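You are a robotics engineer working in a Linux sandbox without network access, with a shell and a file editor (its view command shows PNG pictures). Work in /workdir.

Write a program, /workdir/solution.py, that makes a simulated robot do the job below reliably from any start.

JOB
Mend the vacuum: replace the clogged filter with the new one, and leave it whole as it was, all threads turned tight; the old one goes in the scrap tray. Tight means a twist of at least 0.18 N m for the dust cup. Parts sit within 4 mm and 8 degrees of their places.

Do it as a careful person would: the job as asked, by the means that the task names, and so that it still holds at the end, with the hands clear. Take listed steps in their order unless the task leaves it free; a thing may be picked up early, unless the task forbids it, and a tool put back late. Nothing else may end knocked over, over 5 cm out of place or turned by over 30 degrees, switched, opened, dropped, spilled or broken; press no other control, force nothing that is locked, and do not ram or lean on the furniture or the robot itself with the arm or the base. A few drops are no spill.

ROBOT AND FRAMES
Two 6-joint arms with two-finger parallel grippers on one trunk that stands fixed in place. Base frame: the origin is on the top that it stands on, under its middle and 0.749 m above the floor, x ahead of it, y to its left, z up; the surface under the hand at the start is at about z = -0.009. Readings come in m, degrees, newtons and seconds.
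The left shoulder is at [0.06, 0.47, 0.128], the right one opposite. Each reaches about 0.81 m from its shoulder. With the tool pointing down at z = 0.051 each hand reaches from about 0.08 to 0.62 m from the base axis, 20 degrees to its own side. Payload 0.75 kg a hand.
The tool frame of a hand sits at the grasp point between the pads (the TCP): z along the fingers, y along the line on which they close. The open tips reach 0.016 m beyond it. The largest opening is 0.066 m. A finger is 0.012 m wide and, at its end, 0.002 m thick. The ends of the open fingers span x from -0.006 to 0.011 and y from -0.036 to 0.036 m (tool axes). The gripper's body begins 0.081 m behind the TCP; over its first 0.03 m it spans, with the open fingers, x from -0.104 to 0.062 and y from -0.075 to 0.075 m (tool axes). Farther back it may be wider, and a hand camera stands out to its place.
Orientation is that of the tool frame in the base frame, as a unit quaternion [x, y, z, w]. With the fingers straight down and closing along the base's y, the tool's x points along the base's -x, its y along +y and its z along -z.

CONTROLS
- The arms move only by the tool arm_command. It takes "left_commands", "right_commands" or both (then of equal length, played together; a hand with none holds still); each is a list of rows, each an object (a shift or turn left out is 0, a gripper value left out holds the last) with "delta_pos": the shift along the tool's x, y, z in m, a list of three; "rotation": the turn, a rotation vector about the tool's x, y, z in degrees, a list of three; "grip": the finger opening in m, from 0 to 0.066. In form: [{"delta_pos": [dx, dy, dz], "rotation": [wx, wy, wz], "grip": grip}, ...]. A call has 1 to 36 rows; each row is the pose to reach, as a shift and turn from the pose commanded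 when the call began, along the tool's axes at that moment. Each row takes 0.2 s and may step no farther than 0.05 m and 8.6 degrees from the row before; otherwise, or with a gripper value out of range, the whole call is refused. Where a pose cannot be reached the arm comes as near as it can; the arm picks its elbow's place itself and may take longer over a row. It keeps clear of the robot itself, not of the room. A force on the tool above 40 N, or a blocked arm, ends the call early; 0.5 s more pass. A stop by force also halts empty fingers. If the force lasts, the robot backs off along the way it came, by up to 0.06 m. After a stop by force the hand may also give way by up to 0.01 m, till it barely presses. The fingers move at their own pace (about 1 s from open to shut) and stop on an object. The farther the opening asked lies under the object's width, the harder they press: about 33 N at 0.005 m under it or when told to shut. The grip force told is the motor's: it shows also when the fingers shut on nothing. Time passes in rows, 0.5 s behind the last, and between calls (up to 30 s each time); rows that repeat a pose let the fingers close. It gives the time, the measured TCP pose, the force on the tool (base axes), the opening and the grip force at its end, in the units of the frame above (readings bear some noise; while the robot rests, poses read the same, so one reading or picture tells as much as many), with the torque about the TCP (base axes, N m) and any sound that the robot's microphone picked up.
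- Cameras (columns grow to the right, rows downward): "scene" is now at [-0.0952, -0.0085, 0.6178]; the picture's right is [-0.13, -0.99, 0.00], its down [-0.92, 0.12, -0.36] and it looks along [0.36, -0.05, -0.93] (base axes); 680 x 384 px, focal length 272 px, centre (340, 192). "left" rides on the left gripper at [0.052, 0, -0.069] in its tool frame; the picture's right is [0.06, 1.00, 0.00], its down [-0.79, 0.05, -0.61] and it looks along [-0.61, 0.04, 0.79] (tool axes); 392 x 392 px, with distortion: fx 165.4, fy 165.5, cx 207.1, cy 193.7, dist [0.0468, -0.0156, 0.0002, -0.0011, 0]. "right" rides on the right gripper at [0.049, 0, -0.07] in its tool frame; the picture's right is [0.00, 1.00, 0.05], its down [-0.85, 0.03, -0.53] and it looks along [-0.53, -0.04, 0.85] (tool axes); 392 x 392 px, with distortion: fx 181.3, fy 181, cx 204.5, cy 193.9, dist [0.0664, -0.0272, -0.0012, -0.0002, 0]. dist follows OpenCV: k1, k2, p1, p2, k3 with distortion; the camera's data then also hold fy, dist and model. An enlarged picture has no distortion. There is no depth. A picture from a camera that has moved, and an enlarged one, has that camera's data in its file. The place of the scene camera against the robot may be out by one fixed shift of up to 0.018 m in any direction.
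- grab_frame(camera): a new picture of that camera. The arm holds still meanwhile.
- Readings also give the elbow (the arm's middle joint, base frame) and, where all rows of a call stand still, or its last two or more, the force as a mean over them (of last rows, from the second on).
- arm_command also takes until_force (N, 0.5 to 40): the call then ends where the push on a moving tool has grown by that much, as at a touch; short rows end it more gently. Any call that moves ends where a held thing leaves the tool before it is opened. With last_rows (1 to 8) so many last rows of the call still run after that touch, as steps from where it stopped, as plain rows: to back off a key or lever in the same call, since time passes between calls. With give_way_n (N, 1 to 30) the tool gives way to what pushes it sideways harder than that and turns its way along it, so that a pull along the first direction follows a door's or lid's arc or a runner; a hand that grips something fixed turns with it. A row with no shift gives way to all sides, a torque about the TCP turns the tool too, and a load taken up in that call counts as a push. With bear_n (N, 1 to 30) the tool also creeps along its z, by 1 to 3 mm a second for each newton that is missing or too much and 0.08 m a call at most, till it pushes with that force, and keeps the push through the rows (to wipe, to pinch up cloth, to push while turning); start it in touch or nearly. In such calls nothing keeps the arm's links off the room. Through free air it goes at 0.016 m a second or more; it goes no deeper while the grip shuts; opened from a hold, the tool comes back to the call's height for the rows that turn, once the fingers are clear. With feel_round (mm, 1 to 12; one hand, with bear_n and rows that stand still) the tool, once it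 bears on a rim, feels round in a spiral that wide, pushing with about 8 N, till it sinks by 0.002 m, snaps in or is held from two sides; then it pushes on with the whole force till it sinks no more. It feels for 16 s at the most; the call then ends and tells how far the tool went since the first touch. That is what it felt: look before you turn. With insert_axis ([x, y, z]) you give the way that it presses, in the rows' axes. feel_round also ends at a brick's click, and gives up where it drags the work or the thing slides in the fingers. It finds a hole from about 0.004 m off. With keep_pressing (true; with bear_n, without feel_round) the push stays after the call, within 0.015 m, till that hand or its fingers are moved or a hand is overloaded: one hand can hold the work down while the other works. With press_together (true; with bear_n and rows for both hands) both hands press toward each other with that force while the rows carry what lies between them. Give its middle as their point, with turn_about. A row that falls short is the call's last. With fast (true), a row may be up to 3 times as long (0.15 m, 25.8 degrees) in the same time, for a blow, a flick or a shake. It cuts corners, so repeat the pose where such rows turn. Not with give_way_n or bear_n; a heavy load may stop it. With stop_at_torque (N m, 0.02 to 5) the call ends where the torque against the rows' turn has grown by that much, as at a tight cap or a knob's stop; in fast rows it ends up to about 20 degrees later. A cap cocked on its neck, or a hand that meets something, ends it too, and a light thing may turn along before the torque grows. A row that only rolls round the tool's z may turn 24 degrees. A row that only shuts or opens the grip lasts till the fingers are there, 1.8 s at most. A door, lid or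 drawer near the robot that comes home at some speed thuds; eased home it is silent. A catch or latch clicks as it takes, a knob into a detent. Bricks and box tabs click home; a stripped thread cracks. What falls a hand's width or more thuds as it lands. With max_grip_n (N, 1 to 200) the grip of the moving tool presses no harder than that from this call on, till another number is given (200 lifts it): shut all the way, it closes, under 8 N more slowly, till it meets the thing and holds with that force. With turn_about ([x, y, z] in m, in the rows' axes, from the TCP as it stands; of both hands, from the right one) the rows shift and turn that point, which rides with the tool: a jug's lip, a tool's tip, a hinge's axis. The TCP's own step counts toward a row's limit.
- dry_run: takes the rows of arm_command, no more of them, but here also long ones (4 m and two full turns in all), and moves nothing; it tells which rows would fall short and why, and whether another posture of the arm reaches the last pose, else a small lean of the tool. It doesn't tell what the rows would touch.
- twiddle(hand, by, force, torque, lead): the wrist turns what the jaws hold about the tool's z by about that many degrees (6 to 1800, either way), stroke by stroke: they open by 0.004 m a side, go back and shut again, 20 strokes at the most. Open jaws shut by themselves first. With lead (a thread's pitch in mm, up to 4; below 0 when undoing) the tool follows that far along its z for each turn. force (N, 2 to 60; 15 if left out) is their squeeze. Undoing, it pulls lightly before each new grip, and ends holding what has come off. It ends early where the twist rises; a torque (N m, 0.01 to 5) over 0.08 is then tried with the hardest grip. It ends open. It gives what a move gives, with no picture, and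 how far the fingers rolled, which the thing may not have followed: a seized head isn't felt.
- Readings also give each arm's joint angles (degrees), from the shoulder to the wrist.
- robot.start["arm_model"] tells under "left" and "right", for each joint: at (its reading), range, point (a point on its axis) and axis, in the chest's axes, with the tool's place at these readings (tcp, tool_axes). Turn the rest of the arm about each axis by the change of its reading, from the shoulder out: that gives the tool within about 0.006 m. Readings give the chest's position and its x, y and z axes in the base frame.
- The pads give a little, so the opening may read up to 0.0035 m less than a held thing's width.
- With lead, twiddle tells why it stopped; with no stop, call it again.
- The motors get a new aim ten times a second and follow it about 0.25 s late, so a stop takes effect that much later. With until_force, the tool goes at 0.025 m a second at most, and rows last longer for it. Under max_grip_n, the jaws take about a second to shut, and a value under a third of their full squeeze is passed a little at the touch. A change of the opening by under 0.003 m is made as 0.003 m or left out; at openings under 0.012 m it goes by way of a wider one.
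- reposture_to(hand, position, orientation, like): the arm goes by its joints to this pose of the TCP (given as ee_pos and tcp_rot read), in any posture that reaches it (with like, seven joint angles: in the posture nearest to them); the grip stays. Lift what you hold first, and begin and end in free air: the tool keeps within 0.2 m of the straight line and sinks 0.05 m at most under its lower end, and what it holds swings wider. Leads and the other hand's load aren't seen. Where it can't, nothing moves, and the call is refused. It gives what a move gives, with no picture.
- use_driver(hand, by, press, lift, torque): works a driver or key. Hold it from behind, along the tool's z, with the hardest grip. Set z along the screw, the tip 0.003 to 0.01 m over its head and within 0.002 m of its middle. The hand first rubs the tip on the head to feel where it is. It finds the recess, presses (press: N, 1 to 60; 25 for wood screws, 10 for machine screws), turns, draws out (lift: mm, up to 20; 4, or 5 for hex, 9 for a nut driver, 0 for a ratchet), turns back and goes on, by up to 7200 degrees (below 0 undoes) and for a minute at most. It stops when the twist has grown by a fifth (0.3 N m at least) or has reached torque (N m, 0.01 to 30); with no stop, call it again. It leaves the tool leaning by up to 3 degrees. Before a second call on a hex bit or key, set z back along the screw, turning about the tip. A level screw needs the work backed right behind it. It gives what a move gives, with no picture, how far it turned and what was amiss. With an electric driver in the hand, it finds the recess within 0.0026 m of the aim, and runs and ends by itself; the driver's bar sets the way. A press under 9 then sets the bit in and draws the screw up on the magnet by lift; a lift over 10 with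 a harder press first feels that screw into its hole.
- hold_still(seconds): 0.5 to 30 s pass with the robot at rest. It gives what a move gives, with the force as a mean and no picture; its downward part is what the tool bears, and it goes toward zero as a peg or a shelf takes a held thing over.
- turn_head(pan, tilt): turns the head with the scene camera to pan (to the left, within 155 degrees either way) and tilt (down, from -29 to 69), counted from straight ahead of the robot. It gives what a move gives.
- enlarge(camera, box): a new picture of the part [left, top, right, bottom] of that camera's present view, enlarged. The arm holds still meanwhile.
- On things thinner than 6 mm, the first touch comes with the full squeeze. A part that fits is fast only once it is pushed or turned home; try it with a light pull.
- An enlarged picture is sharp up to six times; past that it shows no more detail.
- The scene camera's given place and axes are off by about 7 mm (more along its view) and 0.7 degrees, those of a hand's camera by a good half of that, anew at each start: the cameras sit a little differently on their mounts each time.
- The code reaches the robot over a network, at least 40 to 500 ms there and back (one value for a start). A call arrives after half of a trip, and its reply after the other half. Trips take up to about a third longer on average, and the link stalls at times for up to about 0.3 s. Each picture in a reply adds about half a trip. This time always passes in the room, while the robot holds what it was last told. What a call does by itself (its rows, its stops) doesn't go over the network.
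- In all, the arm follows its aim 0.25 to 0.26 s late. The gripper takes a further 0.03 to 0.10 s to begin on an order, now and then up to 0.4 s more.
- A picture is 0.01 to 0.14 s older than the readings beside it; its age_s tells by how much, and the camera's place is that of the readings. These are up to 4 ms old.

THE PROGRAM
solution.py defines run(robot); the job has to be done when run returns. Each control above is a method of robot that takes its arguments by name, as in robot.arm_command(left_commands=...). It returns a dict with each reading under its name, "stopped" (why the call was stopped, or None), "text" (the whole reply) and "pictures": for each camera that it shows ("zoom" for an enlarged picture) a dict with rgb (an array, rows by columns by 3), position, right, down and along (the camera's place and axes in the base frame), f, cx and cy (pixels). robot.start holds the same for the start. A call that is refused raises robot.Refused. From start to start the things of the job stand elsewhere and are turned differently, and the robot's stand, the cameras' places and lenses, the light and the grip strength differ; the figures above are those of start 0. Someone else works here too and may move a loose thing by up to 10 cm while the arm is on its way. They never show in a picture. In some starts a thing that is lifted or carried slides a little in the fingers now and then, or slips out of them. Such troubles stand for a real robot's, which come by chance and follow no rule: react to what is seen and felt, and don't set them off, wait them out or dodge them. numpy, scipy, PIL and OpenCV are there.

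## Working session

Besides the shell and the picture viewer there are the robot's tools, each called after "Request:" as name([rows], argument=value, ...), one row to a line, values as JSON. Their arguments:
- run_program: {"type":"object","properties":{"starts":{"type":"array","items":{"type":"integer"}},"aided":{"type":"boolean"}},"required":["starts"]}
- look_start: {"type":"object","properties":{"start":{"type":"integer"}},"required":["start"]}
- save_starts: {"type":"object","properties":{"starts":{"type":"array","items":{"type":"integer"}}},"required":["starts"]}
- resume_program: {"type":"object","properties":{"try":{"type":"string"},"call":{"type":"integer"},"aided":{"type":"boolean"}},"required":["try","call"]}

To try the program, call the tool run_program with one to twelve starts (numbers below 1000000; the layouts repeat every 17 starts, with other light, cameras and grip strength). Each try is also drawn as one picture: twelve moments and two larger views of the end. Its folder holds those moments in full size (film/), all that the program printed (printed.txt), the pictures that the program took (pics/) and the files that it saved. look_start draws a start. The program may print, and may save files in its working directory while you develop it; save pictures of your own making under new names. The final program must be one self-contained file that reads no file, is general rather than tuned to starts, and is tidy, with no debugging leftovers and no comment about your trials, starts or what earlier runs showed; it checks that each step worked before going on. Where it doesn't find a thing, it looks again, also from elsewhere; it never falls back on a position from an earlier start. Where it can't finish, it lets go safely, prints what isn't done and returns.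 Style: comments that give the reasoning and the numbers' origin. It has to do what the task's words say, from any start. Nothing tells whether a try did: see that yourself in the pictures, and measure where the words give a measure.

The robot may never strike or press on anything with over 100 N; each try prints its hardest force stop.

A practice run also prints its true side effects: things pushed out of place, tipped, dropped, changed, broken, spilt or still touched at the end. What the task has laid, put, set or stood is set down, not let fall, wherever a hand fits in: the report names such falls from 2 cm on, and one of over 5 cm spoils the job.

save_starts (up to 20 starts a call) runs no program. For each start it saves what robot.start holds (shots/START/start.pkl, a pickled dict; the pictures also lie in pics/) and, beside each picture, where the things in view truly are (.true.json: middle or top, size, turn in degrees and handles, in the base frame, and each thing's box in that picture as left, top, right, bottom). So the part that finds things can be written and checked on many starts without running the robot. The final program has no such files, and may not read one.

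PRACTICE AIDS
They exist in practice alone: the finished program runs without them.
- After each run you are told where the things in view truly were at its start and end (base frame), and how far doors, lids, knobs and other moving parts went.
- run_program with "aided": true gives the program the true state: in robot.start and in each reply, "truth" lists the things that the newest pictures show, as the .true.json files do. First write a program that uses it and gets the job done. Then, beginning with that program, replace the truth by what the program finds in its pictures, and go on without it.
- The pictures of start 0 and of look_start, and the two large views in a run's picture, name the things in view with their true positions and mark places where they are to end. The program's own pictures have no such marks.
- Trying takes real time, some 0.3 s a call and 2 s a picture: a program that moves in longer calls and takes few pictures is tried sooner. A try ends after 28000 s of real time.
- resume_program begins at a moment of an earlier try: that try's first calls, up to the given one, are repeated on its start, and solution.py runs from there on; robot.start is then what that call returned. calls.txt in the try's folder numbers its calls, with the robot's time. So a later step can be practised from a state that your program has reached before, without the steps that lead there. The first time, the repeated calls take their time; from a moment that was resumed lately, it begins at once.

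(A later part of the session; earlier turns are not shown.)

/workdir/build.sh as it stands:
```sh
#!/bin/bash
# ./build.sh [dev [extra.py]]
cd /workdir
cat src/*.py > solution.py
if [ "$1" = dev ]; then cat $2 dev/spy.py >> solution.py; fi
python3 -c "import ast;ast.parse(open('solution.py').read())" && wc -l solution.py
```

```bash
cd /workdir && cat src/e_plan.py
```

```text
# ---------------------------------------------------------------- planning

# Joint ranges that keep clear of the stops, of a stretched elbow (which shakes)
# and of a straight wrist (where the forearm would spin).
JOINTS_FROM_ABOVE = np.array([[-165, -98, 48, -80, 12, -165], [165, 66, 166, 80, 122, 165]])
JOINTS_FROM_THE_SIDE = np.array([[-165, -98, 48, -80, -98, -165], [165, 66, 166, 80, -12, 165]])

# Ways to take a standing part: (turn from the arm's own bearing, lean).
UPRIGHT_GRASPS = np.array([(turn, 0) for turn in range(-150, 151, 30)])
ALL_GRASPS = np.vstack([UPRIGHT_GRASPS, lattice([0, -30, 30, -155, 155], [15, 30, 45])])

ROOMY = 0.035  # more clearance than this is worth nothing more
HOPELESS = -1.0

# The holder points 15 degrees below level. Flatter, its camera would meet the table;
# steeper, the bracket on its back would meet the worker's fingers.
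HOLDER_LEAN = 75
HOLDER_STANDOFF = 0.09
# The worker can roll this far to each side before its camera nears that bracket.
HALF_STROKE = 55


class Planner:
    """Chooses places, grasps and ways that both arms can reach with room to spare."""

    def __init__(self, bench, arms):
        self.bench, self.arms = bench, arms
        self.reserved = []  # balls that mark where the holder is going to be

    def other(self, arm):
        return self.arms[arm is self.arms[0]]

    def other_balls(self, arm):
        """The other arm, swollen by what the two arms' readings may differ."""
        other = self.other(arm)
        centres, radii = other.balls(other.joints()[None], other.reading("width"))
        return [np.c_[centres[0], radii + 0.01]]

    def room(self, arm, q, skip, balls, opening=WIDE_OPEN):
        """The least clearance of the arm for each row of joint angles."""
        centres, radii = arm.balls(q, opening)
        upper_arm = unit(linkage(arm.side, q)[3] - SHOULDER[arm.side])[:, None]
        offsets = centres[:, :-7] - SHOULDER[arm.side]
        along = np.clip((offsets * upper_arm).sum(2, keepdims=True), 0, UPPER_ARM)
        to_itself = length(offsets - along * upper_arm) - radii[:-7] - 0.025
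        return np.minimum((self.bench.distance(centres, skip, balls) - radii).min(1), to_itself.min(1))

    def merit(self, arm, tcps, frames, skip, balls, limits=JOINTS_FROM_ABOVE):
        """Clearance up to ROOMY, less a toll for a stretched elbow; HOPELESS out of reach."""
        q = joint_angles(arm.side, tcps, frames)
        reached = ((q > limits[0]) & (q < limits[1])).all(-1)
        merit = np.full(reached.shape, HOPELESS)
        if reached.any():
            q = q[reached]
            room = np.hstack([self.room(arm, rows, skip, balls) for rows in np.array_split(q, 1 + len(q) // 500)])
            merit[reached] = np.minimum(room, ROOMY) - 0.0007 * np.maximum(73 - q[:, 2], 0)
        return merit

    def grasps(self, arm, part, feet, grasps, balls=None, skip=()):
        """Merit and tool frame of each grasp (columns) for the part standing at each of the feet (rows)."""
        balls = self.other_balls(arm) if balls is None else balls
        turn, lean = grasps.T
        frames = tool_frame(arm.bearing(feet)[:, None] + turn, lean)
        merits = [self.merit(arm, feet[:, None] + UP * z, frames, [part, *skip], balls)
                  for z in (part.grasp_mm * part.mm, part.hover)]
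        return np.min(merits, 0) - 0.0003 * lean - 0.00004 * abs(turn), frames

    def grasp(self, arm, part, foot, grasps=ALL_GRASPS, balls=None, skip=()):
        """The best grasp at one place: its merit and its tool frame."""
        merits, frames = self.grasps(arm, part, foot[None], grasps, balls, skip)
        return merits.max(), frames[0, merits.argmax()]

    def releases(self, arm):
        """The grasps that stand the arm's load upright."""
        lean = np.degrees(np.arctan2(-arm.hold.axis[0], -arm.hold.axis[2]))
        return UPRIGHT_GRASPS + [0, lean]

    def spot(self, arm, near, taker=None, taker_grasps=UPRIGHT_GRASPS, taker_balls=()):
        """A free place for the arm's load near a point, if possible where another hand can take it."""
        part = arm.load
        feet = self.bench.places(0.02, 0.04)
        feet = feet[self.bench.inside(feet) > 0.06]
        merits, frames = self.grasps(arm, part, feet, self.releases(arm), self.other_balls(arm) + self.reserved)
        # Fingers and camera need about 0.09 m round each of the other parts when they come for those.
        apart = np.min([length((feet - p.pose.foot)[:, :2]) - p.radius for p in self.bench.parts if p.pose], 0)
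        score = merits.max(1) + 0.5 * np.minimum(apart - part.radius - 0.07, 0) - 0.02 * length(feet - near)
        if taker:
            score += 0.5 * np.maximum(self.grasps(taker, part, feet, taker_grasps, taker_balls)[0].max(1), 0)
        best = score.argmax()
        if merits[best].max() < 0:
            raise Trouble(f"there is no free place for the {part.name}")
        return feet[best], frames[best, merits[best].argmax()]

    def rest(self, arm, bearing):
        """The hand high up and drawn in, where it hides least of the table from the head camera."""
        return SHOULDER[arm.side] + about(UP, bearing) @ [0.24, 0, 0.2], tool_frame(bearing)

    def resting_pose(self, arm):
        inward = np.arange(0, 111, 10) * -np.sign(SHOULDER[arm.side][1])
        merits = self.merit(arm, *self.rest(arm, inward), (), ())
        return self.rest(arm, inward[np.argmax(merits - 0.0001 * abs(inward))])

    def holder_poses(self, holder, feet, height):
        """The holder's frame and its TCP when holding, standing off, and standing off high."""
        frame = tool_frame(holder.bearing(feet), HOLDER_LEAN)
        hold = feet + UP * height
        off = hold - HOLDER_STANDOFF * about(UP, holder.bearing(feet))[..., 0]
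        return frame, (hold, off, off + UP * 0.1)

    def worker_frame(self, holder, feet, roll=0):
        """Fingers down, with the camera on the side away from the holder."""
        return tool_frame(holder.bearing(feet) + 180 + roll)

    def work_place(self, vacuum, height):
        """Who works, who holds, where the vacuum is to stand, and the tool frame for moving it there.

        It stays where it is (no frame) if both hands have room there.
        """
        home, skip, plans = vacuum.pose.foot, [vacuum], []
        for worker in self.arms:
            holder = self.other(worker)
            feet = self.bench.places(0.015, 0.05)
            feet = np.vstack([home, feet[self.bench.inside(feet) > 0.1]])
            reach = length((feet - SHOULDER[worker.side])[:, :2])
            feet, reach = (values[(reach > 0.26) & (reach < 0.47)] for values in (feet, reach))
            frame, stations = self.holder_poses(holder, feet, height)
            merits = [self.merit(holder, tcp, frame, skip, (), JOINTS_FROM_THE_SIDE)
                      for tcp in (*stations, (stations[0] + stations[1]) / 2)]
            ends = (joint_angles(holder.side, stations[2], frame),
                    joint_angles(holder.side, *self.rest(holder, holder.bearing(feet))))
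            merits += [self.room(holder, q, skip, ()) for q in np.linspace(*ends, 5)]
            merits += [self.merit(worker, feet + UP * z, self.worker_frame(holder, feet, roll), skip, ())
                       for roll in np.linspace(-HALF_STROKE, HALF_STROKE, 5) for z in (0.11, vacuum.hover)]
            merits.append(self.bench.distance(feet + UP * 0.02, skip) - vacuum.radius)
            # Moving costs as much as 12 mm of clearance. The worker is steadiest at a reach of 0.38 m.
            way = length(feet - home)
            scores = np.min(merits, 0) - 0.012 * (way > 0) - 0.015 * way - 0.03 * abs(reach - 0.38)
            for best in np.argsort(-scores)[:12]:
                merit, carry = (ROOMY, None)
                if way[best] > 0:
                    merit, carry = self.carrying_frame(worker, vacuum, home, feet[best])
                plans.append((scores[best] + min(merit - 0.01, 0), worker, holder, feet[best], carry))
        score, *plan = max(plans, key=lambda plan: plan[0], default=[HOPELESS])
        if score < -0.025:
            raise Trouble("there is no place where both hands reach the vacuum")
        return plan

    def carrying_frame(self, arm, part, start, end):
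        """The best tool frame that serves at both ends of a move, so that the part is not turned."""
        feet = np.linspace(start, end, 3)
        turn, lean = lattice(np.arange(-165, 166, 15), [0, 15, 30]).T
        frames = tool_frame(arm.bearing(feet[1]) + turn, lean)
        merits = np.min([self.merit(arm, feet[:, None] + UP * z, frames, [part], ())
                         for z in (part.grasp_mm * part.mm, part.hover)], (0, 1)) - 0.0005 * lean - 0.00004 * abs(turn)
        return merits.max(), frames[merits.argmax()]

    def way(self, arm, goal, skip=()):
        """Joint angles for going up, round the shoulder and down to a pose, as low as is clear."""
        start, balls = arm.pose(), self.other_balls(arm)
        ends = np.array([arm.joints(), arm.joints_for(*goal)])
        low = np.minimum(JOINTS_FROM_ABOVE[0] - [0, 0, 15, 0, 0, 0], ends.min(0)) - 3
        high = np.maximum(JOINTS_FROM_ABOVE[1], ends.max(0)) + 3

        def room(q):
            clear = self.room(arm, q, skip, balls, arm.reading("width"))
            if arm.load:
                # The load may slide down in the fingers on the way.
                load, (tcp, frame) = balls_of(arm.load, arm.hold), linkage(arm.side, q)[:2]
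                centres = tcp[:, None] + load[:, :3] @ np.swapaxes(frame, 1, 2) - UP * 0.005
                clear = np.minimum(clear, (self.bench.distance(centres, skip, balls) - load[:, 3]).min(1))
            return clear

        def arc(a, b, inward, hump):
            qa, qb = arm.joints_for(*a), arm.joints_for(*b)
            polar = [[length((p - SHOULDER[arm.side])[:2]), arm.bearing(p), p[2] - SHOULDER[arm.side][2]]
                     for p in (a[0], b[0])]

            def at(t):
                reach, bearing, rise = (polar[0] + t[:, None] * np.subtract(*polar[::-1])).T
                offsets = np.c_[reach, 0 * t, rise] + np.sin(np.pi * t)[:, None] * [-inward, 0, hump]
                return (SHOULDER[arm.side] + (about(UP, bearing) @ offsets[..., None])[..., 0],
                        about(UP, bearing) @ arm.tilt @ about(UP, -bearing)
                        @ linkage(arm.side, qa + t[:, None] * (qb - qa))[1])

            tcps, frames = at(np.linspace(0, 1, 21))
            turns = length(rotation_vector(np.swapaxes(frames[:-1], 1, 2) @ frames[1:]))
            return arm.joints_for(*at(eased(20 * max(length(np.diff(tcps, axis=0)).max() / 0.03, turns.max() / 7.5))))

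        def raised(tcp, frame, level):
            """The pose lifted to a level, or as far toward it as the joints allow."""
            tcps = tcp + UP * np.linspace(0, max(level - tcp[2], 0), 20)[:, None]
            q = arm.joints_for(tcps, frame)
            return tcps[np.cumprod(((q > low + 2) & (q < high - 2)).all(1)).sum() - 1], frame

        # Near its ends a way need not be roomier than they are.
        at_start, at_goal = room(ends) - 0.003
        ways = []
        for level, inward in lattice(np.arange(0, 0.37, 0.02), [0, 0.07, 0.14]):
            a, b = raised(*start, level), raised(*goal, level)
            path = np.vstack([arm.line(start, a)] * int(a[0][2] > start[0][2])
                             + [arc(a, b, inward, max(level - (a[0][2] + b[0][2]) / 2, 0))]
                             + [arm.line(b, goal)] * int(b[0][2] > goal[0][2]))
            if ((path > low) & (path < high)).all():
                tcps = linkage(arm.side, path)[0]
                needed = np.minimum(0.025, np.minimum(at_start + 0.15 * length(tcps - start[0]),
                                                      at_goal + 0.15 * length(tcps - goal[0])))
                ways.append(((needed - room(path)).max(), path))
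                if ways[-1][0] <= 0:
                    break
        lack, path = min(ways, key=lambda way: way[0] + 2e-5 * len(way[1]), default=(1, None))
        if lack > 0.014:
            raise Trouble(f"the {arm.side} arm has no clear way")
        return path
```

```bash
cd /workdir && cat src/f_job.py
```

```text
# ---------------------------------------------------------------- the job

NECK_MM = 92  # the top of the body
PITCH = 0.003  # of the cup's thread, from how far the cup rises in a turn


class Job:
    """The repair. Each step goes by the present state of things, so it can be taken up again after a mishap."""

    def __init__(self, robot):
        self.link = Link(robot)
        self.arms = [Arm(self.link, side) for side in SHOULDER]
        self.bench = Bench(self.link)
        self.plan = Planner(self.bench, self.arms)
        self.vacuum = Part("vacuum", VACUUM, grasp_mm=128)
        self.body = Part("body", BODY, grasp_mm=62)
        self.cup = Part("dust cup", CUP, grasp_mm=48, seat_mm=80)
        self.cage = Part("cage", CAGE, grasp_mm=28, seat_mm=92)
        self.old = Part("clogged filter", FILTER, grasp_mm=31, seat_mm=84)
        self.new = Part("new filter", FILTER, grasp_mm=31, seat_mm=84)
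        self.bench.parts = [self.vacuum, self.cup, self.cage, self.old, self.new]
        self.stack = [self.old, self.cage, self.cup]  # what sits on the body, the innermost first
        self.worker, self.holder = self.arms
        self.holding = False
        self.home = None  # where the vacuum stood before it was carried off
        self.work_tilt = None

    def restack(self, stack):
        self.stack = stack
        self.vacuum.shape = BODY
        for part in stack[-1:]:
            self.vacuum.shape = BODY.under(part.shape, part.seat_mm, loose=part is not self.cup)

    # Finding things

    def look_round(self):
        self.link.call("turn_head", pan=0, tilt=69)
        self.bench.survey()
        for arm in self.arms:
            arm.relax()
            self.rest(arm)
            if not arm.calibrate():
                raise Trouble(f"the {arm.side} camera does not show the fingers")
        self.bench.survey()
        self.find_tray()
        found = self.bench.find(self.vacuum, self.bench.view, self.bench.look)
        if not found:
            raise Trouble("the vacuum is not to be seen")
        view, pose = found
        scale = (TABLE - view.eye[2]) / (pose.foot[2] - view.eye[2])
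        for part in (self.body, *self.bench.parts):
            part.scale *= scale
        self.vacuum.pose = Pose(view.on_level(view.pixel(pose.foot), TABLE), UP)
        self.find(self.new)

    def find_tray(self):
        self.bench.tray = tray_in(self.bench.overview(), lambda middle: self.bench.inside(middle) > 0)
        if not self.bench.tray:
            raise Trouble("the scrap tray is not to be seen")

    def find(self, part):
        found = self.bench.find(part, self.bench.overview(), self.bench.look)
        if not found:
            self.let_go()
            for arm in self.arms:
                self.rest(arm)
            found = self.bench.find(part, self.bench.overview(), self.bench.look)
        if not found:
            raise Trouble(f"the {part.name} is not to be seen")
        view, pose = found
        part.pose = Pose(view.on_level(view.pixel(pose.foot), TABLE), UP)

    # Taking and putting down

    def travel(self, arm, tcp, frame, skip=()):
        arm.follow(self.plan.way(arm, (tcp, frame), skip))

    def rest(self, arm):
        tcp, frame = self.plan.resting_pose(arm)
        if length(tcp - arm.pose()[0]) > 0.02:
            self.travel(arm, tcp, frame)

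    def hover(self, arm, part, frame, height=None):
        """Bring the open hand right over a standing part, by its own camera."""
        height = height or part.hover
        self.travel(arm, part.pose.foot + UP * (height + 0.01), frame)
        for reach in (0.03, 0.006, 0.006):
            view = arm.sight(part, reach)
            tcp = part.pose.foot + UP * height
            if length((tcp - arm.pose()[0])[:2]) < 0.003 and length(rotation_vector(frame.T @ arm.pose()[1])) < 1.5:
                break
            arm.go(tcp, frame)
        return view

    def clasp(self, arm, part, pose, frame, screens=()):
        """Sink from above a part, centre the fingers on it and shut them."""
        arm.settle(np.r_[pose.foot[:2], arm.pose()[0][2]], frame, within=0.0015)
        arm.go(part.grasp_point(pose), frame, pace=0.012)
        view = arm.look([pose.foot, arm.pose()[0]], part.radius + 0.012)
        fit = part.locate(view, pose, 0.004, 0.5, depth=0.002, screens=[*arm.fingers(), *screens])
        if not fit:
            raise Missing(f"the {part.name} is not between the fingers")
        arm.settle(part.grasp_point(fit.pose), frame)
        arm.grip(0)
        if not 1.6 * part.radius < arm.reading("width") < 2 * part.radius + 0.003:
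            raise Missing(f"the fingers did not shut on the {part.name}")
        arm.carry(part, fit.pose)
        # The pads have centred the part between them and squared it.
        arm.hold = Pose(arm.hold.foot * [1, 0, 1], unit(arm.hold.axis * [1, 0, 1]))
        part.pose = None

    def take(self, arm, part, frame):
        self.hover(arm, part, frame)
        self.clasp(arm, part, part.pose, frame)
        arm.shift(UP * 0.02, pace=0.008)

    def release(self, arm):
        """Open the fingers and draw them up clear of what they held. Gives where that was left."""
        part, pose = arm.load, arm.load_pose()
        arm.load = None
        arm.grip(min(2 * part.radius + 0.016, WIDE_OPEN))
        arm.go(np.r_[arm.pose()[0][:2], pose.foot[2] + part.hover], arm.pose()[1], pace=0.012)
        if arm.reading("width") < WIDE_OPEN - 0.003:
            arm.grip(WIDE_OPEN)
        return pose

    def put(self, arm, foot, frame, floor=0.0):
        """Stand the load at a place and see that it stands there."""
        part = arm.load

        def over(gap):
            return arm.pose_to_put(Pose(np.r_[foot[:2], arm.table + floor + gap], UP), frame)

        arm.sight_load()
        self.travel(arm, *over(0.045 if floor else 0.02))
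        arm.sight_load()
        arm.go(*over(0.008), pace=0.008)
        if not arm.press_down(0.025):
            raise Trouble(f"the {part.name} did not meet the table")
        part.pose = Pose(self.release(arm).foot, UP)
        arm.sight(part, 0.008)
        arm.table -= floor

    def move_vacuum(self, foot, frame):
        arm = self.worker
        if arm.load is not self.vacuum:
            self.take(arm, self.vacuum, frame)
        self.put(arm, foot, frame)

    def stage(self, part):
        """Have a part standing where the worker can take it from straight above, beside the holder."""
        for _ in range(3):
            if not part.pose:
                self.find(part)
            foot = part.pose.foot
            if self.plan.grasp(self.worker, part, foot, UPRIGHT_GRASPS, self.plan.reserved)[0] > 0.012:
                return
            self.let_go()
            _, frame, arm = max(((*self.plan.grasp(arm, part, foot, balls=()), arm) for arm in self.arms),
                                key=lambda choice: choice[0] + 0.01 * (choice[2] is self.worker))
            self.rest(self.plan.other(arm))
            self.take(arm, part, frame)
            self.put(arm, *self.plan.spot(arm, foot, self.worker, UPRIGHT_GRASPS, self.plan.reserved))
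            self.rest(self.holder)

    # The holder

    def holder_height(self):
        return max(0.056, 80 * self.vacuum.mm - 0.018)

    def holder_poses(self):
        return self.plan.holder_poses(self.holder, self.vacuum.pose.foot, self.holder_height())

    def set_up(self):
        """Share out the hands, and stand the vacuum and the new filter where they can be worked on."""
        if not self.vacuum.pose:
            self.find(self.vacuum)
        self.worker, self.holder, foot, frame = self.plan.work_place(self.vacuum, self.holder_height())
        if frame is not None:
            home = self.vacuum.pose.foot
            self.move_vacuum(foot, frame)
            self.home = home if self.home is None else self.home
        frame, stations = self.holder_poses()
        centres, radii = self.holder.balls(joint_angles(self.holder.side, np.array(stations), frame), WIDE_OPEN)
        self.plan.reserved = [np.c_[row, radii] for row in centres]
        self.stage(self.new)

    def hold_body(self):
        if self.holding:
            return
        holder, vacuum = self.holder, self.vacuum
        known = vacuum.pose
        self.rest(self.worker)
        self.travel(holder, *self.plan.rest(holder, holder.bearing(vacuum.pose.foot)))
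        frame, (hold, off, high) = self.holder_poses()
        holder.reposture(high, frame)
        self.holding = True
        holder.go((high + off) / 2, frame)
        holder.doubt = 6.0
        for share, reach in ((0, 0.03), (0.5, 0.008), (0.93, 0.005)):
            holder.sight(vacuum, reach)
            frame, (hold, off, high) = self.holder_poses()
            holder.settle(off + share * (hold - off), frame, within=0.002)
        holder.settle(hold, frame)
        holder.grip(0)
        if abs(holder.reading("width") - 2 * vacuum.radius) > 0.005:
            raise Missing("the fingers did not shut on the vacuum's body")
        holder.shift(-UP * 0.001)
        vacuum.pose = known
        self.holder.look([self.holder.pose()[0] + UP * 0.05], 0.055)

    def let_go(self):
        if not self.holding:
            return
        holder = self.holder
        self.rest(self.worker)
        holder.shift(UP * 0.0005)
        tcp, frame = holder.pose()
        holder.grip(WIDE_OPEN)
        _, (_, off, high) = self.plan.holder_poses(holder, tcp, 0)
        holder.go(off, frame, pace=0.012)
        holder.go(high, frame)
        holder.tilt, holder.doubt, holder.table = np.eye(3), 6.0, TABLE
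        holder.reposture(*self.plan.rest(holder, holder.bearing(tcp)))
        self.holding = False

    # Work on the body

    def work_frame(self, roll=0):
        return self.plan.worker_frame(self.holder, self.vacuum.pose.foot, roll)

    def on_body(self, mm, gap=0.0):
        return Pose(self.vacuum.pose.foot + UP * (mm * self.vacuum.mm + gap), UP)

    def inspect(self):
        """Look down on the body with the empty worker hand."""
        view = self.hover(self.worker, self.vacuum, self.work_frame())
        self.work_tilt = self.worker.tilt
        return view

    def remove(self, part):
        """Take the outermost part off the body and stand it on the table."""
        worker = self.worker
        if part in self.stack:
            self.hold_body()
            self.inspect()
            self.clasp(worker, part, self.on_body(part.seat_mm), self.work_frame(), [(self.body, self.vacuum.pose)])
            if part is self.cup:
                self.unscrew()
            self.restack(self.stack[:-1])
            worker.shift(UP * 0.012, pace=0.004)
            clear = self.on_body(self.vacuum.shape.height, 0.025)
            worker.go(*worker.pose_to_put(clear, worker.pose()[1]), pace=0.01)
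        if worker.load is part:
            taker = (self.scrapper(), ALL_GRASPS) if part is self.old else ()
            self.put(worker, *self.plan.spot(worker, self.vacuum.pose.foot, *taker))

    def regrip(self, tcp, roll):
        worker = self.worker
        worker.load = None
        worker.grip(WIDE_OPEN)
        worker.settle(tcp, self.work_frame(roll))
        worker.grip(0)
        worker.load = self.cup

    def unscrew(self):
        worker = self.worker
        tcp = worker.pose()[0]
        for stroke in range(1, 10):
            self.regrip(tcp, -HALF_STROKE)
            tcp = tcp + UP * PITCH * 2 * HALF_STROKE / 360
            worker.go(tcp, self.work_frame(HALF_STROKE))
            if stroke >= 5:
                before = worker.pose()[0][2] - self.holder.pose()[0][2]
                worker.shift(UP * 0.005)
                if worker.pose()[0][2] - self.holder.pose()[0][2] > before + 0.003:
                    return
                worker.go(tcp, self.work_frame(HALF_STROKE))
        raise Trouble("the dust cup does not come off")

    def install(self, part):
        """Take a part from the table and seat it on the body."""
        worker, vacuum = self.worker, self.vacuum
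        if worker.load is not part:
            self.stage(part)
            self.hold_body()
            self.inspect()
            self.take(worker, part, self.plan.grasp(worker, part, part.pose.foot, UPRIGHT_GRASPS)[1])
        worker.tilt = self.work_tilt
        worker.sight_load()
        self.travel(worker, *worker.pose_to_put(self.on_body(vacuum.shape.height, 0.03), self.work_frame()))
        for mm, gap, tilt, within in ((vacuum.shape.height, 0.008, 1, 0.001), (NECK_MM, 0.006, 0.05, 0.001),
                                      (NECK_MM, 0.003, 0.05, 0.0004)):
            view = worker.sight_load(vacuum.pose.foot)
            fit = vacuum.locate(view, vacuum.pose, 0.002, tilt, 0, [*worker.fingers(), (part, worker.load_pose())])
            if fit:
                vacuum.pose = worker.plumb(view, fit.pose)
            worker.settle(*worker.pose_to_put(self.on_body(mm, gap), self.work_frame()), within)
        self.holder.look([self.holder.pose()[0] + UP * 0.04], 0.04)
        worker.press_down(0.02)
        proud = worker.load_pose().foot[2] - self.on_body(part.seat_mm).foot[2]
        print("proud", part.name, proud)
        if proud > (0.008 if part is self.cup else 0.003):
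            raise Trouble(f"the {part.name} does not go home")
        self.restack(self.stack + [part])
        if part is self.cup:
            self.tighten()
        self.release(worker)
        self.holder.look([self.holder.pose()[0] + UP * 0.05], 0.055)
        worker.sight(vacuum, 0.005)

    def twist(self, degrees, **options):
        """Roll the worker's wrist clockwise, sinking with the thread."""
        worker = self.worker
        tcp, frame = linkage(worker.side, worker.aim)[:2]
        turns = np.linspace(0, degrees, int(abs(degrees) / 7) + 3)[1:]
        return worker.send(joint_angles(worker.side, tcp - UP * PITCH * turns[:, None] / 360,
                                        frame @ about(UP, turns)), **options)

    def tighten(self):
        worker = self.worker
        tcp = self.cup.grasp_point(self.on_body(self.cup.seat_mm, 0.004))
        worker.go(worker.pose()[0] - UP * 0.001, self.work_frame(HALF_STROKE))
        turned = 0
        for stroke in range(9):
            if stroke:
                self.regrip(tcp - UP * min(PITCH * turned / 360, 0.004), HALF_STROKE)
                worker.shift(-UP * 0.001)
            before = worker.joints()[5]
            stopped = self.twist(2 * HALF_STROKE - 15, stop_at_torque=0.15)
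            turned += worker.joints()[5] - before
            print("stroke", turned, stopped, worker.reading("torque"))
            if stopped:
                break
        worker.relax()
        for _ in range(12):
            self.twist(3)
            print("top up", worker.joints()[5], worker.reading("torque"))
            if abs(worker.reading("torque")[2]) > 0.33:
                break
        worker.relax()

    def scrapper(self):
        """The arm that best reaches into the scrap tray."""
        foot = self.bench.tray.middle + UP * TRAY_FLOOR
        return max(self.arms, key=lambda arm: self.plan.grasp(arm, self.old, foot, balls=(), skip=["tray"])[0])

    def scrap(self):
        self.let_go()
        for arm in self.arms:
            self.rest(arm)
        self.find_tray()
        arm, part = self.scrapper(), self.old
        if not part.pose:
            self.find(part)
        feet = np.array([part.pose.foot, self.bench.tray.middle + UP * TRAY_FLOOR])
        merits, frames = self.plan.grasps(arm, part, feet, ALL_GRASPS, skip=["tray"])
        best = merits.min(0).argmax()
        print("scrap", merits[:, best], ALL_GRASPS[best])
        if merits[:, best].min() < -0.015:
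            raise Trouble("no hand reaches both the clogged filter and the tray")
        self.take(arm, part, frames[0, best])
        self.put(arm, feet[1], frames[1, best], TRAY_FLOOR)
        self.rest(arm)

    def tidy(self):
        if self.home is not None:
            frame = self.plan.carrying_frame(self.worker, self.vacuum, self.vacuum.pose.foot, self.home)[1]
            self.move_vacuum(self.home, frame)
        for arm in self.arms:
            self.rest(arm)

    def run(self):
        self.look_round()
        self.set_up()
        for part in (self.cup, self.cage, self.old):
            self.remove(part)
        for part in (self.new, self.cage, self.cup):
            self.install(part)
        self.scrap()
        self.tidy()


def run(robot):
    Job(robot).run()
```

```bash
cd /workdir && cat dev/spy.py dev/tr.sh dev/show.py dev/tools.py; ./build.sh dev; ls runs | tail -20; df -h . | tail -1
```

```text
# ======== development only: log everything
import pickle as _pk, traceback as _tb, time as _time, sys as _sys
np.set_printoptions(precision=4, suppress=True, linewidth=200, legacy='1.25')
_LOG = []; _TXT = []; _ST = dict(n=0, truth={}, clock=0, depth=0)
_print = print
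def print(*a):
    _TXT.append('## ' + ' '.join(map(str, a))); _print('[%d %.0fs]' % (_ST['n'], _ST['clock']), *a)
def _where():
    f = _sys._getframe(2); out = []
    while f:
        n = f.f_code.co_name
        if n[0] not in '_<' and n not in ('call', 'send', 'follow', 'run', 'attempt', 'main') and 'self' in f.f_locals: out.append(n)
        f = f.f_back
    return '>'.join(out[::-1])
class _Spy:
    def __init__(s, r): s.r = r; s.start = r.start; s.Refused = r.Refused; _LOG.append(dict(kind='start', n=0, rep=r.start))
    def __getattr__(s, name):
        def _f(**k):
            w = _where()
            try: rep = getattr(s.r, name)(**k)
            except s.Refused as e:
                _TXT.append('REFUSED %s %s %s' % (w, name, e)); raise
            _ST['n'] += 1; _ST['clock'] = rep.get('clock', _ST['clock']); line = '%d %.0fs %s' % (_ST['n'], _ST['clock'], w)
            h = 'left' if 'left_commands' in k else 'right' if 'right_commands' in k else k.get('hand')
            if h:
                line += ' %s %s F%s T%s w%.1f g%.0f' % (h[0], np.round(np.array(rep[h + '_ee_pos']) * 1000, 1), np.round(rep[h + '_wrist_force']).astype(int), rep[h + '_torque'][2], rep[h + '_width'] * 1000, rep[h + '_gripper_force'])
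                extra = [l for l in rep['text'].split('\n') if l.strip() and l.split(':')[0] not in rep and 'joints allow' not in l]
                snd = {kk: v for kk, v in rep.items() if 'sound' in kk or 'heard' in kk}
                if rep['stopped'] or extra or snd: line += ' !! %s %s %s' % (rep['stopped'], ' '.join(extra)[:300], snd or '')
            for t in rep.get('truth') or []:
                o = _ST['truth'].get(t['name']); _ST['truth'][t['name']] = t
                if 'centre' in t and 'inside' not in t['name'] and (o is None or length(np.subtract(o['centre'], t['centre'])) > .0015 or abs((o.get('tilt') or 0) - (t.get('tilt') or 0)) > 1):
                    line += ' {%s %s t%s y%s}' % (t['name'].replace('steel filter ', '').replace('vacuum ', ''), np.round(np.array(t['centre']) * 1000).astype(int), t.get('tilt'), t.get('yaw'))
            _TXT.append(line)
            _LOG.append(dict(kind='call', n=_ST['n'], name=name, where=w, rep=rep, args=k))
            return rep
        return _f
_vinit = View.__init__
def _vi(self, picture, eye, axes):
    _vinit(self, picture, eye, axes); self.n = _ST['n']; self.picture = {k: picture[k] for k in ('rgb', 'f', 'cx', 'cy')}
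    _LOG.append(dict(kind='view', n=self.n, where=_where(), pic=self.picture, eye=eye, axes=axes, truth=dict(_ST['truth'])))
View.__init__ = _vi
def _pd(p): return dict(name=p.name, scale=p.scale, grasp=p.grasp_mm, height=float(p.shape.height))
def _wrap(fn):
    def _g(self, view, seeds, *a, **k):
        _ST['depth'] += 1; t = _time.process_time()
        try: fit = fn(self, view, seeds, *a, **k)
        finally: _ST['depth'] -= 1
        if not _ST['depth']:
            import inspect; b = inspect.signature(fn).bind(self, view, seeds, *a, **k); b.apply_defaults(); b = dict(b.arguments)
            scr = [(s.reading('width') if isinstance(s, Arm) else _pd(s), tuple(p)) for s, p in b.pop('screens')]
            sd = [tuple(seeds)] if isinstance(seeds, Pose) else [tuple(x) for x in seeds]; w = _where(); ref = sd[0] if 'load' in w else sd[len(sd) // 2]
            _LOG.append(dict(kind='fit', fn=fn.__name__, n=view.n, where=w, part=_pd(self), pic=view.picture, eye=view.eye, axes=view.axes, seeds=sd, ref=ref, screens=scr,
                             args={x: y for x, y in b.items() if x not in ('self', 'view', 'seeds', 'pose')}, fit=fit and (tuple(fit.pose), fit.support), truth=dict(_ST['truth'])))
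            _TXT.append('      fit %s: ' % self.name + ('NONE' if not fit else 'q%.2f foot %s d %s ax %s' % (fit.support, np.round(fit.pose.foot * 1000, 1), np.round((fit.pose.foot - ref[0]) * 1000, 1), np.round(np.degrees(fit.pose.axis[:2]), 1))) + ' %.1fs' % (_time.process_time() - t))
        return fit
    return _g
Part.best_fit = _wrap(Part.best_fit); Part.refine = _wrap(Part.refine)
_run = run
def run(robot):
    try: _run(_Spy(robot))
    except Exception: print("CRASH", ">".join("%s:%d" % (f.name, f.lineno) for f in _tb.extract_tb(_sys.exc_info()[2])[3:]), repr(_sys.exc_info()[1]))
    finally:
        open('trace.txt', 'w').write('\n'.join(_TXT) + '\n'); _pk.dump(_LOG, open('log.pkl', 'wb'))
#!/bin/bash
# tr.sh run from to
awk -v a=$2 -v b=$3 '/^[0-9]/{n=$1} n>=a&&n<=b' /workdir/runs/$1/trace.txt | grep -v -E '(look|enlarged)$' | sed -E 's/ +/ /g; s/\[ /[/g; s/^([0-9]+) [0-9]+s ([a-z_]+>)*([a-z_]+>[a-z_]+)/\1 \3/; s/ [0-9.]+s$//' | cut -c1-${4:-210}
# show.py run:n,n,... [run:n..]  [-z zoom] [-c cols]
exec(open('/workdir/dev/tools.py').read())
import sys
a=sys.argv[1:]; z=1; cols=4; ims=[]
while a:
    x=a.pop(0)
    if x=='-z': z=float(a.pop(0)); continue
    if x=='-c': cols=int(a.pop(0)); continue
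    run,ns=x.split(':'); L=log(run)
    for n in map(int,ns.split(',')):
        es=[e for e in L if e['kind']=='fit' and e['n']==n]; items=[]; txt='%s:%d'%(run,n)
        for e in es:
            v,p,scr=unpack(e); items.append((p,Pose(*(e['fit'][0] if e['fit'] else e['ref'])),scr)); txt+='\n%s %s'%(p.name,'%.2f'%e['fit'][1] if e['fit'] else 'NONE')
        if not es:
            e=[e for e in L if e['kind']=='view' and e['n']==n][0]; v=View(e['pic'],e['eye'],e['axes'])
        ims.append(draw(v,items,z,txt))
sheet(ims,min(cols,len(ims)))
import glob,pickle,json,time
exec(''.join(open(f).read() for f in sorted(glob.glob('/workdir/src/*.py'))))
np.set_printoptions(precision=4,suppress=True,linewidth=200,legacy='1.25')
def canvas(v,z=1):
    return cv2.resize((255*(v.rgb/255.)**0.7).astype(np.uint8),None,fx=z,fy=z,interpolation=cv2.INTER_CUBIC)
def dots(im,v,P,z=1,col=(0,255,0)):
    for p in (v.pixel(P)+.5)*z-.5:
        if abs(p).max()<5000: cv2.circle(im,(int(round(p[0])),int(round(p[1]))),0 if z<1.5 else 1,col,-1)
def draw(v,items,z=1,text=''):
    im=canvas(v,z)
    for (part,pose,scr),col in zip(items,((0,255,0),(255,0,0),(255,255,0),(255,0,255))*9):
        m=part.outline(v,pose,scr)
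        if len(m): dots(im,v,part.curve(pose,v.eye,m)[0],z,col)
    for i,t in enumerate(text.split('\n')): cv2.putText(im,t,(3,14+15*i),0,.45,(255,255,0))
    return im
def sheet(ims,cols,path='/tmp/a.png'):
    H=max(i.shape[0] for i in ims); W=max(i.shape[1] for i in ims)
    ims=[np.pad(i,((0,H-i.shape[0]),(0,W-i.shape[1]),(0,0))) for i in ims]; ims+=[ims[0]*0]*(-len(ims)%cols)
    cv2.imwrite(path,np.vstack([np.hstack(ims[i:i+cols]) for i in range(0,len(ims),cols)])[...,::-1])
def layout(s): return {t['name']:t for f in glob.glob('/workdir/shots/%d/pics/*.true.json'%(s%17)) for t in json.load(open(f))['things']}
def true_scale(T): return (T['vacuum body']['size'][2]+T['dust cup']['size'][2]+T['steel filter cage']['size'][2])/.2371
def log(run): return pickle.load(open(glob.glob('/workdir/runs/%s/log.pkl'%run)[0],'rb'))
class Fingers:
    hides=Arm.hides
    def __init__(s,w): s.w=w
    def reading(s,n): return s.w
def mkpart(d):
    h=round(d['height']); n=d['name']
    sh=(VACUUM if h>170 else BODY if h<100 else BODY.under(CAGE,92,True) if h>132 else BODY.under(FILTER,84,True)) if n=='vacuum' else CUP if 'cup' in n else CAGE if 'cage' in n else BODY if 'body' in n else FILTER
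    p=Part(n,sh,d['grasp']); p.scale=d['scale']; return p
def unpack(e):
    return View(e['pic'],e['eye'],e['axes']),mkpart(e['part']),[(mkpart(s),Pose(*p)) if isinstance(s,dict) else (Fingers(s),p) for s,p in e['screens']]
1616 solution.py
012_start22
012_start23
012_start24
012_start25
012_start26
012_start27
012_start29
012_start32
013_start0
013_start4
013_start7
014_start0
014_start17
014_start34
015_start0
015_start1
015_start2
015_start3
015_start4
015_start7
/dev/vda        252G  2.2G   79G   3% /
```

Request:
run_program(starts=[0,1,2,3,4,7], aided=true)

```text
start 0: the program ran to its end; ended at 668 s after 387 calls; force stops 0; side effects: none; picture: runs/016_start0/film.png
truly, at the start (base frame, m): vacuum body middle [0.078, 0.271, 0.038], turned 139.0 degrees; new filter middle [0.064, 0.133, 0.015], turned -154.0 degrees; steel filter cage middle [0.078, 0.271, 0.108], turned 139.0 degrees; dust cup middle [0.078, 0.271, 0.127], turned -139.0 degrees; clogged filter middle [0.078, 0.271, 0.101], turned 139.0 degrees; scrap tray inside top [0.081, -0.281, -0.005], turned 94.0 degrees; scrap tray middle [0.081, -0.281, 0.005], turned 94.0 degrees
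truly, at the end (base frame, m): vacuum body middle [0.067, 0.267, 0.038], turned 154.0 degrees; new filter middle [0.067, 0.268, 0.101], turned 63.0 degrees; steel filter cage middle [0.067, 0.267, 0.108], turned 156.0 degrees; dust cup middle [0.067, 0.267, 0.126], turned -84.0 degrees; clogged filter middle [0.067, -0.273, 0.019], turned -161.0 degrees; scrap tray inside top [0.081, -0.279, -0.005], turned 94.0 degrees; scrap tray middle [0.081, -0.279, 0.005], turned 94.0 degrees
[204 355s] proud new filter -0.000796943856696708
[244 405s] proud cage 0.0008842965266978586
[280 452s] proud dust cup 0.0022011435686945108
[282 461s] stroke 91.02283486755371 None [0.33, 0.36, 0.15]
[290 480s] stroke 184.7475490954578 None [-0.03, -0.01, 0.12]
[297 497s] stroke 278.68853365288373 None [0.08, -0.14, 0.14]
[306 516s] stroke 372.89459732475746 None [0.02, -0.34, 0.04]
[312 534s] stroke 466.99359399649995 None [-0.29, -0.47, 0.12]
[320 548s] stroke 481.9428676219794 stopped in row 3 (left hand): the torque grew by the amount asked; the commanded pose is now the measured one [-0.34, 0.09, -0.27]
[322 550s] top up -14.642637253720839 [0.2, 0.2, 0.35]
[335 580s] scrap [0.0293 0.0293] [-30  15]

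start 1: the program ran to its end; ended at 252 s after 116 calls; force stops 0; side effects: kv body is still touched; kv clogged is still touched; picture: runs/016_start1/film.png
truly, at the start (base frame, m): vacuum body middle [0.204, -0.076, 0.048], turned -118.0 degrees; new filter middle [0.153, -0.208, 0.023], turned 69.0 degrees; steel filter cage middle [0.204, -0.076, 0.12], turned -118.0 degrees; dust cup middle [0.204, -0.076, 0.139], turned -118.0 degrees; clogged filter middle [0.204, -0.076, 0.113], turned -118.0 degrees; scrap tray inside top [0.115, 0.217, 0.003], turned -89.0 degrees; vacuum leaflet middle [0.353, 0.049, 0.129], turned -79.0 degrees; scrap tray middle [0.115, 0.217, 0.012], turned -89.0 degrees
truly, at the end (base frame, m): vacuum body middle [0.201, -0.078, 0.048], turned -119.0 degrees; new filter middle [0.153, -0.208, 0.023], turned 69.0 degrees; steel filter cage middle [0.262, -0.281, 0.022], turned -178.0 degrees; dust cup middle [0.044, -0.16, 0.053], turned 8.0 degrees; clogged filter middle [0.204, -0.08, 0.147], turned -119.0 degrees; scrap tray inside top [0.115, 0.217, 0.003], turned -89.0 degrees; vacuum leaflet middle [0.353, 0.049, 0.129], turned -79.0 degrees; scrap tray middle [0.115, 0.217, 0.012], turned -89.0 degrees
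[116 250s] CRASH remove:1421>put:1300>travel:1241>way:1162 Trouble('the right arm has no clear way')

start 2: the program ran to its end; ended at 152 s after 71 calls; force stops 0; side effects: kv body is still touched; kv cup is still touched; picture: runs/016_start2/film.png
truly, at the start (base frame, m): vacuum body middle [0.174, -0.064, 0.04], turned -87.0 degrees; new filter middle [0.072, -0.117, 0.016], turned 15.0 degrees; steel filter cage middle [0.174, -0.064, 0.112], turned -87.0 degrees; dust cup middle [0.174, -0.064, 0.132], turned 39.0 degrees; scrap tray inside top [0.437, 0.265, -0.005], turned -130.0 degrees; vacuum leaflet middle [0.39, -0.083, 0.119], turned -102.0 degrees; scrap tray middle [0.437, 0.265, 0.005], turned -130.0 degrees
truly, at the end (base frame, m): vacuum body middle [0.173, -0.059, 0.044], turned -75.0 degrees; new filter middle [0.072, -0.117, 0.016], turned 15.0 degrees; steel filter cage middle [0.162, -0.051, 0.115], turned -75.0 degrees; dust cup middle [0.158, -0.05, 0.138], turned -133.0 degrees; clogged filter middle [0.163, -0.052, 0.108], turned -75.0 degrees; scrap tray inside top [0.437, 0.265, -0.005], turned -130.0 degrees; vacuum leaflet middle [0.39, -0.083, 0.119], turned -102.0 degrees; scrap tray middle [0.437, 0.265, 0.005], turned -130.0 degrees
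[71 152s] CRASH remove:1414>unscrew:1437>go:616>follow:611 Missing('the dust cup slipped out of the fingers')

start 3: the program ran to its end; ended at 638 s after 367 calls; force stops 0; side effects: none; picture: runs/016_start3/film.png
truly, at the start (base frame, m): vacuum body middle [0.316, -0.107, 0.041], turned -144.0 degrees; new filter middle [0.491, -0.3, 0.016], turned 160.0 degrees; steel filter cage middle [0.316, -0.107, 0.113], turned -144.0 degrees; dust cup middle [0.316, -0.107, 0.131], turned -144.0 degrees; clogged filter middle [0.316, -0.107, 0.106], turned -144.0 degrees; scrap tray inside top [0.198, 0.318, -0.005], turned -126.0 degrees; vacuum leaflet middle [0.529, 0.063, 0.124], turned -91.0 degrees; scrap tray middle [0.198, 0.318, 0.005], turned -126.0 degrees
truly, at the end (base frame, m): vacuum body middle [0.321, -0.107, 0.041], turned -142.0 degrees; new filter middle [0.322, -0.107, 0.106], turned -105.0 degrees; steel filter cage middle [0.321, -0.108, 0.113], turned -133.0 degrees; dust cup middle [0.321, -0.107, 0.131], turned 167.0 degrees; clogged filter middle [0.195, 0.314, 0.02], turned -142.0 degrees; scrap tray inside top [0.199, 0.317, -0.005], turned -126.0 degrees; scrap tray middle [0.199, 0.317, 0.005], turned -126.0 degrees
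[184 324s] proud new filter -0.00021315977651548135
[226 379s] proud cage 0.0008174105303516005
[266 427s] proud dust cup 0.0069970675341672756
[268 434s] stroke 94.50356648137478 None [-0.04, 0.09, 0.06]
[275 451s] stroke 188.70675319091762 None [-0.39, 0.19, 0.07]
[281 466s] stroke 283.58029611255836 None [-0.16, 0.28, 0.11]
[287 482s] stroke 378.3059435523575 None [-0.15, 0.03, 0.05]
[298 504s] stroke 472.46487587406756 None [-0.03, -0.05, 0.1]
[304 519s] stroke 566.9944042153302 None [-0.35, 0.41, 0.12]
[309 534s] stroke 661.7461581751196 None [-0.14, -0.03, 0.09]
[315 548s] stroke 703.0513085519317 stopped in row 8 (right hand): the torque grew by the amount asked; the commanded pose is now the measured one [0.0, -0.21, -0.27]
[317 550s] top up -71.37704906338995 [0.11, -0.02, 0.3]
[318 551s] top up -68.50309226288817 [0.11, 0.01, 0.33]
[319 552s] top up -65.52993150792614 [-0.11, 0.23, 0.39]
[334 582s] scrap [0.0244 0.0248] [-30  30]

start 4: the program ran to its end; ended at 509 s after 261 calls; force stops 0; side effects: kv body is still touched; kv cup is still touched; kv cup does not stay where it was left; picture: runs/016_start4/film.png
truly, at the start (base frame, m): vacuum body middle [0.232, -0.108, 0.047], turned -89.0 degrees; new filter middle [0.371, 0.039, 0.023], turned 118.0 degrees; steel filter cage middle [0.232, -0.108, 0.118], turned -89.0 degrees; dust cup middle [0.232, -0.108, 0.137], turned -11.0 degrees; clogged filter middle [0.232, -0.108, 0.111], turned -89.0 degrees; scrap tray inside top [0.301, 0.373, 0.003], turned -76.0 degrees; vacuum leaflet middle [0.524, 0.115, 0.129], turned -80.0 degrees; scrap tray middle [0.301, 0.373, 0.013], turned -76.0 degrees
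truly, at the end (base frame, m): vacuum body middle [0.231, -0.109, 0.047], turned -90.0 degrees; new filter middle [0.231, -0.109, 0.111], turned 140.0 degrees; steel filter cage middle [0.231, -0.108, 0.118], turned -86.0 degrees; dust cup middle [0.231, -0.11, 0.149], turned 124.0 degrees; clogged filter middle [0.018, -0.121, 0.023], turned -130.0 degrees; scrap tray inside top [0.301, 0.373, 0.003], turned -76.0 degrees; vacuum leaflet middle [0.524, 0.115, 0.129], turned -80.0 degrees
[189 393s] proud new filter -0.0007879699302619503
[226 454s] proud cage 0.0009349364788093784
[261 508s] proud dust cup 0.00930793473900822
[261 508s] CRASH install:1469 Trouble('the dust cup does not go home')

start 7: the program ran to its end; ended at 432 s after 267 calls; force stops 0; side effects: kv body is still touched; kv cup is still touched; picture: runs/016_start7/film.png
truly, at the start (base frame, m): vacuum body middle [0.056, -0.216, 0.045], turned -33.0 degrees; new filter middle [0.238, -0.402, 0.022], turned 95.0 degrees; steel filter cage middle [0.056, -0.216, 0.115], turned -33.0 degrees; dust cup middle [0.056, -0.216, 0.133], turned -33.0 degrees; clogged filter middle [0.056, -0.216, 0.108], turned -33.0 degrees; scrap tray inside top [0.221, 0.177, 0.002], turned -128.0 degrees; vacuum leaflet middle [0.439, -0.233, 0.123], turned -100.0 degrees; scrap tray middle [0.221, 0.177, 0.012], turned -128.0 degrees
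truly, at the end (base frame, m): vacuum body middle [0.165, -0.11, 0.045], turned -31.0 degrees; new filter middle [0.165, -0.111, 0.108], turned 156.0 degrees; steel filter cage middle [0.166, -0.11, 0.115], turned -35.0 degrees; dust cup middle [0.167, -0.108, 0.146], turned -146.0 degrees; clogged filter middle [-0.137, -0.142, 0.022], turned -8.0 degrees; scrap tray inside top [0.221, 0.177, 0.002], turned -128.0 degrees; vacuum leaflet middle [0.439, -0.233, 0.123], turned -100.0 degrees; scrap tray middle [0.221, 0.177, 0.012], turned -128.0 degrees
[195 340s] proud new filter -0.0011115226774381787
[234 390s] proud cage -0.0014165139249844305
[267 432s] proud dust cup 0.009550294663303968
[267 432s] CRASH install:1469 Trouble('the dust cup does not go home')
```

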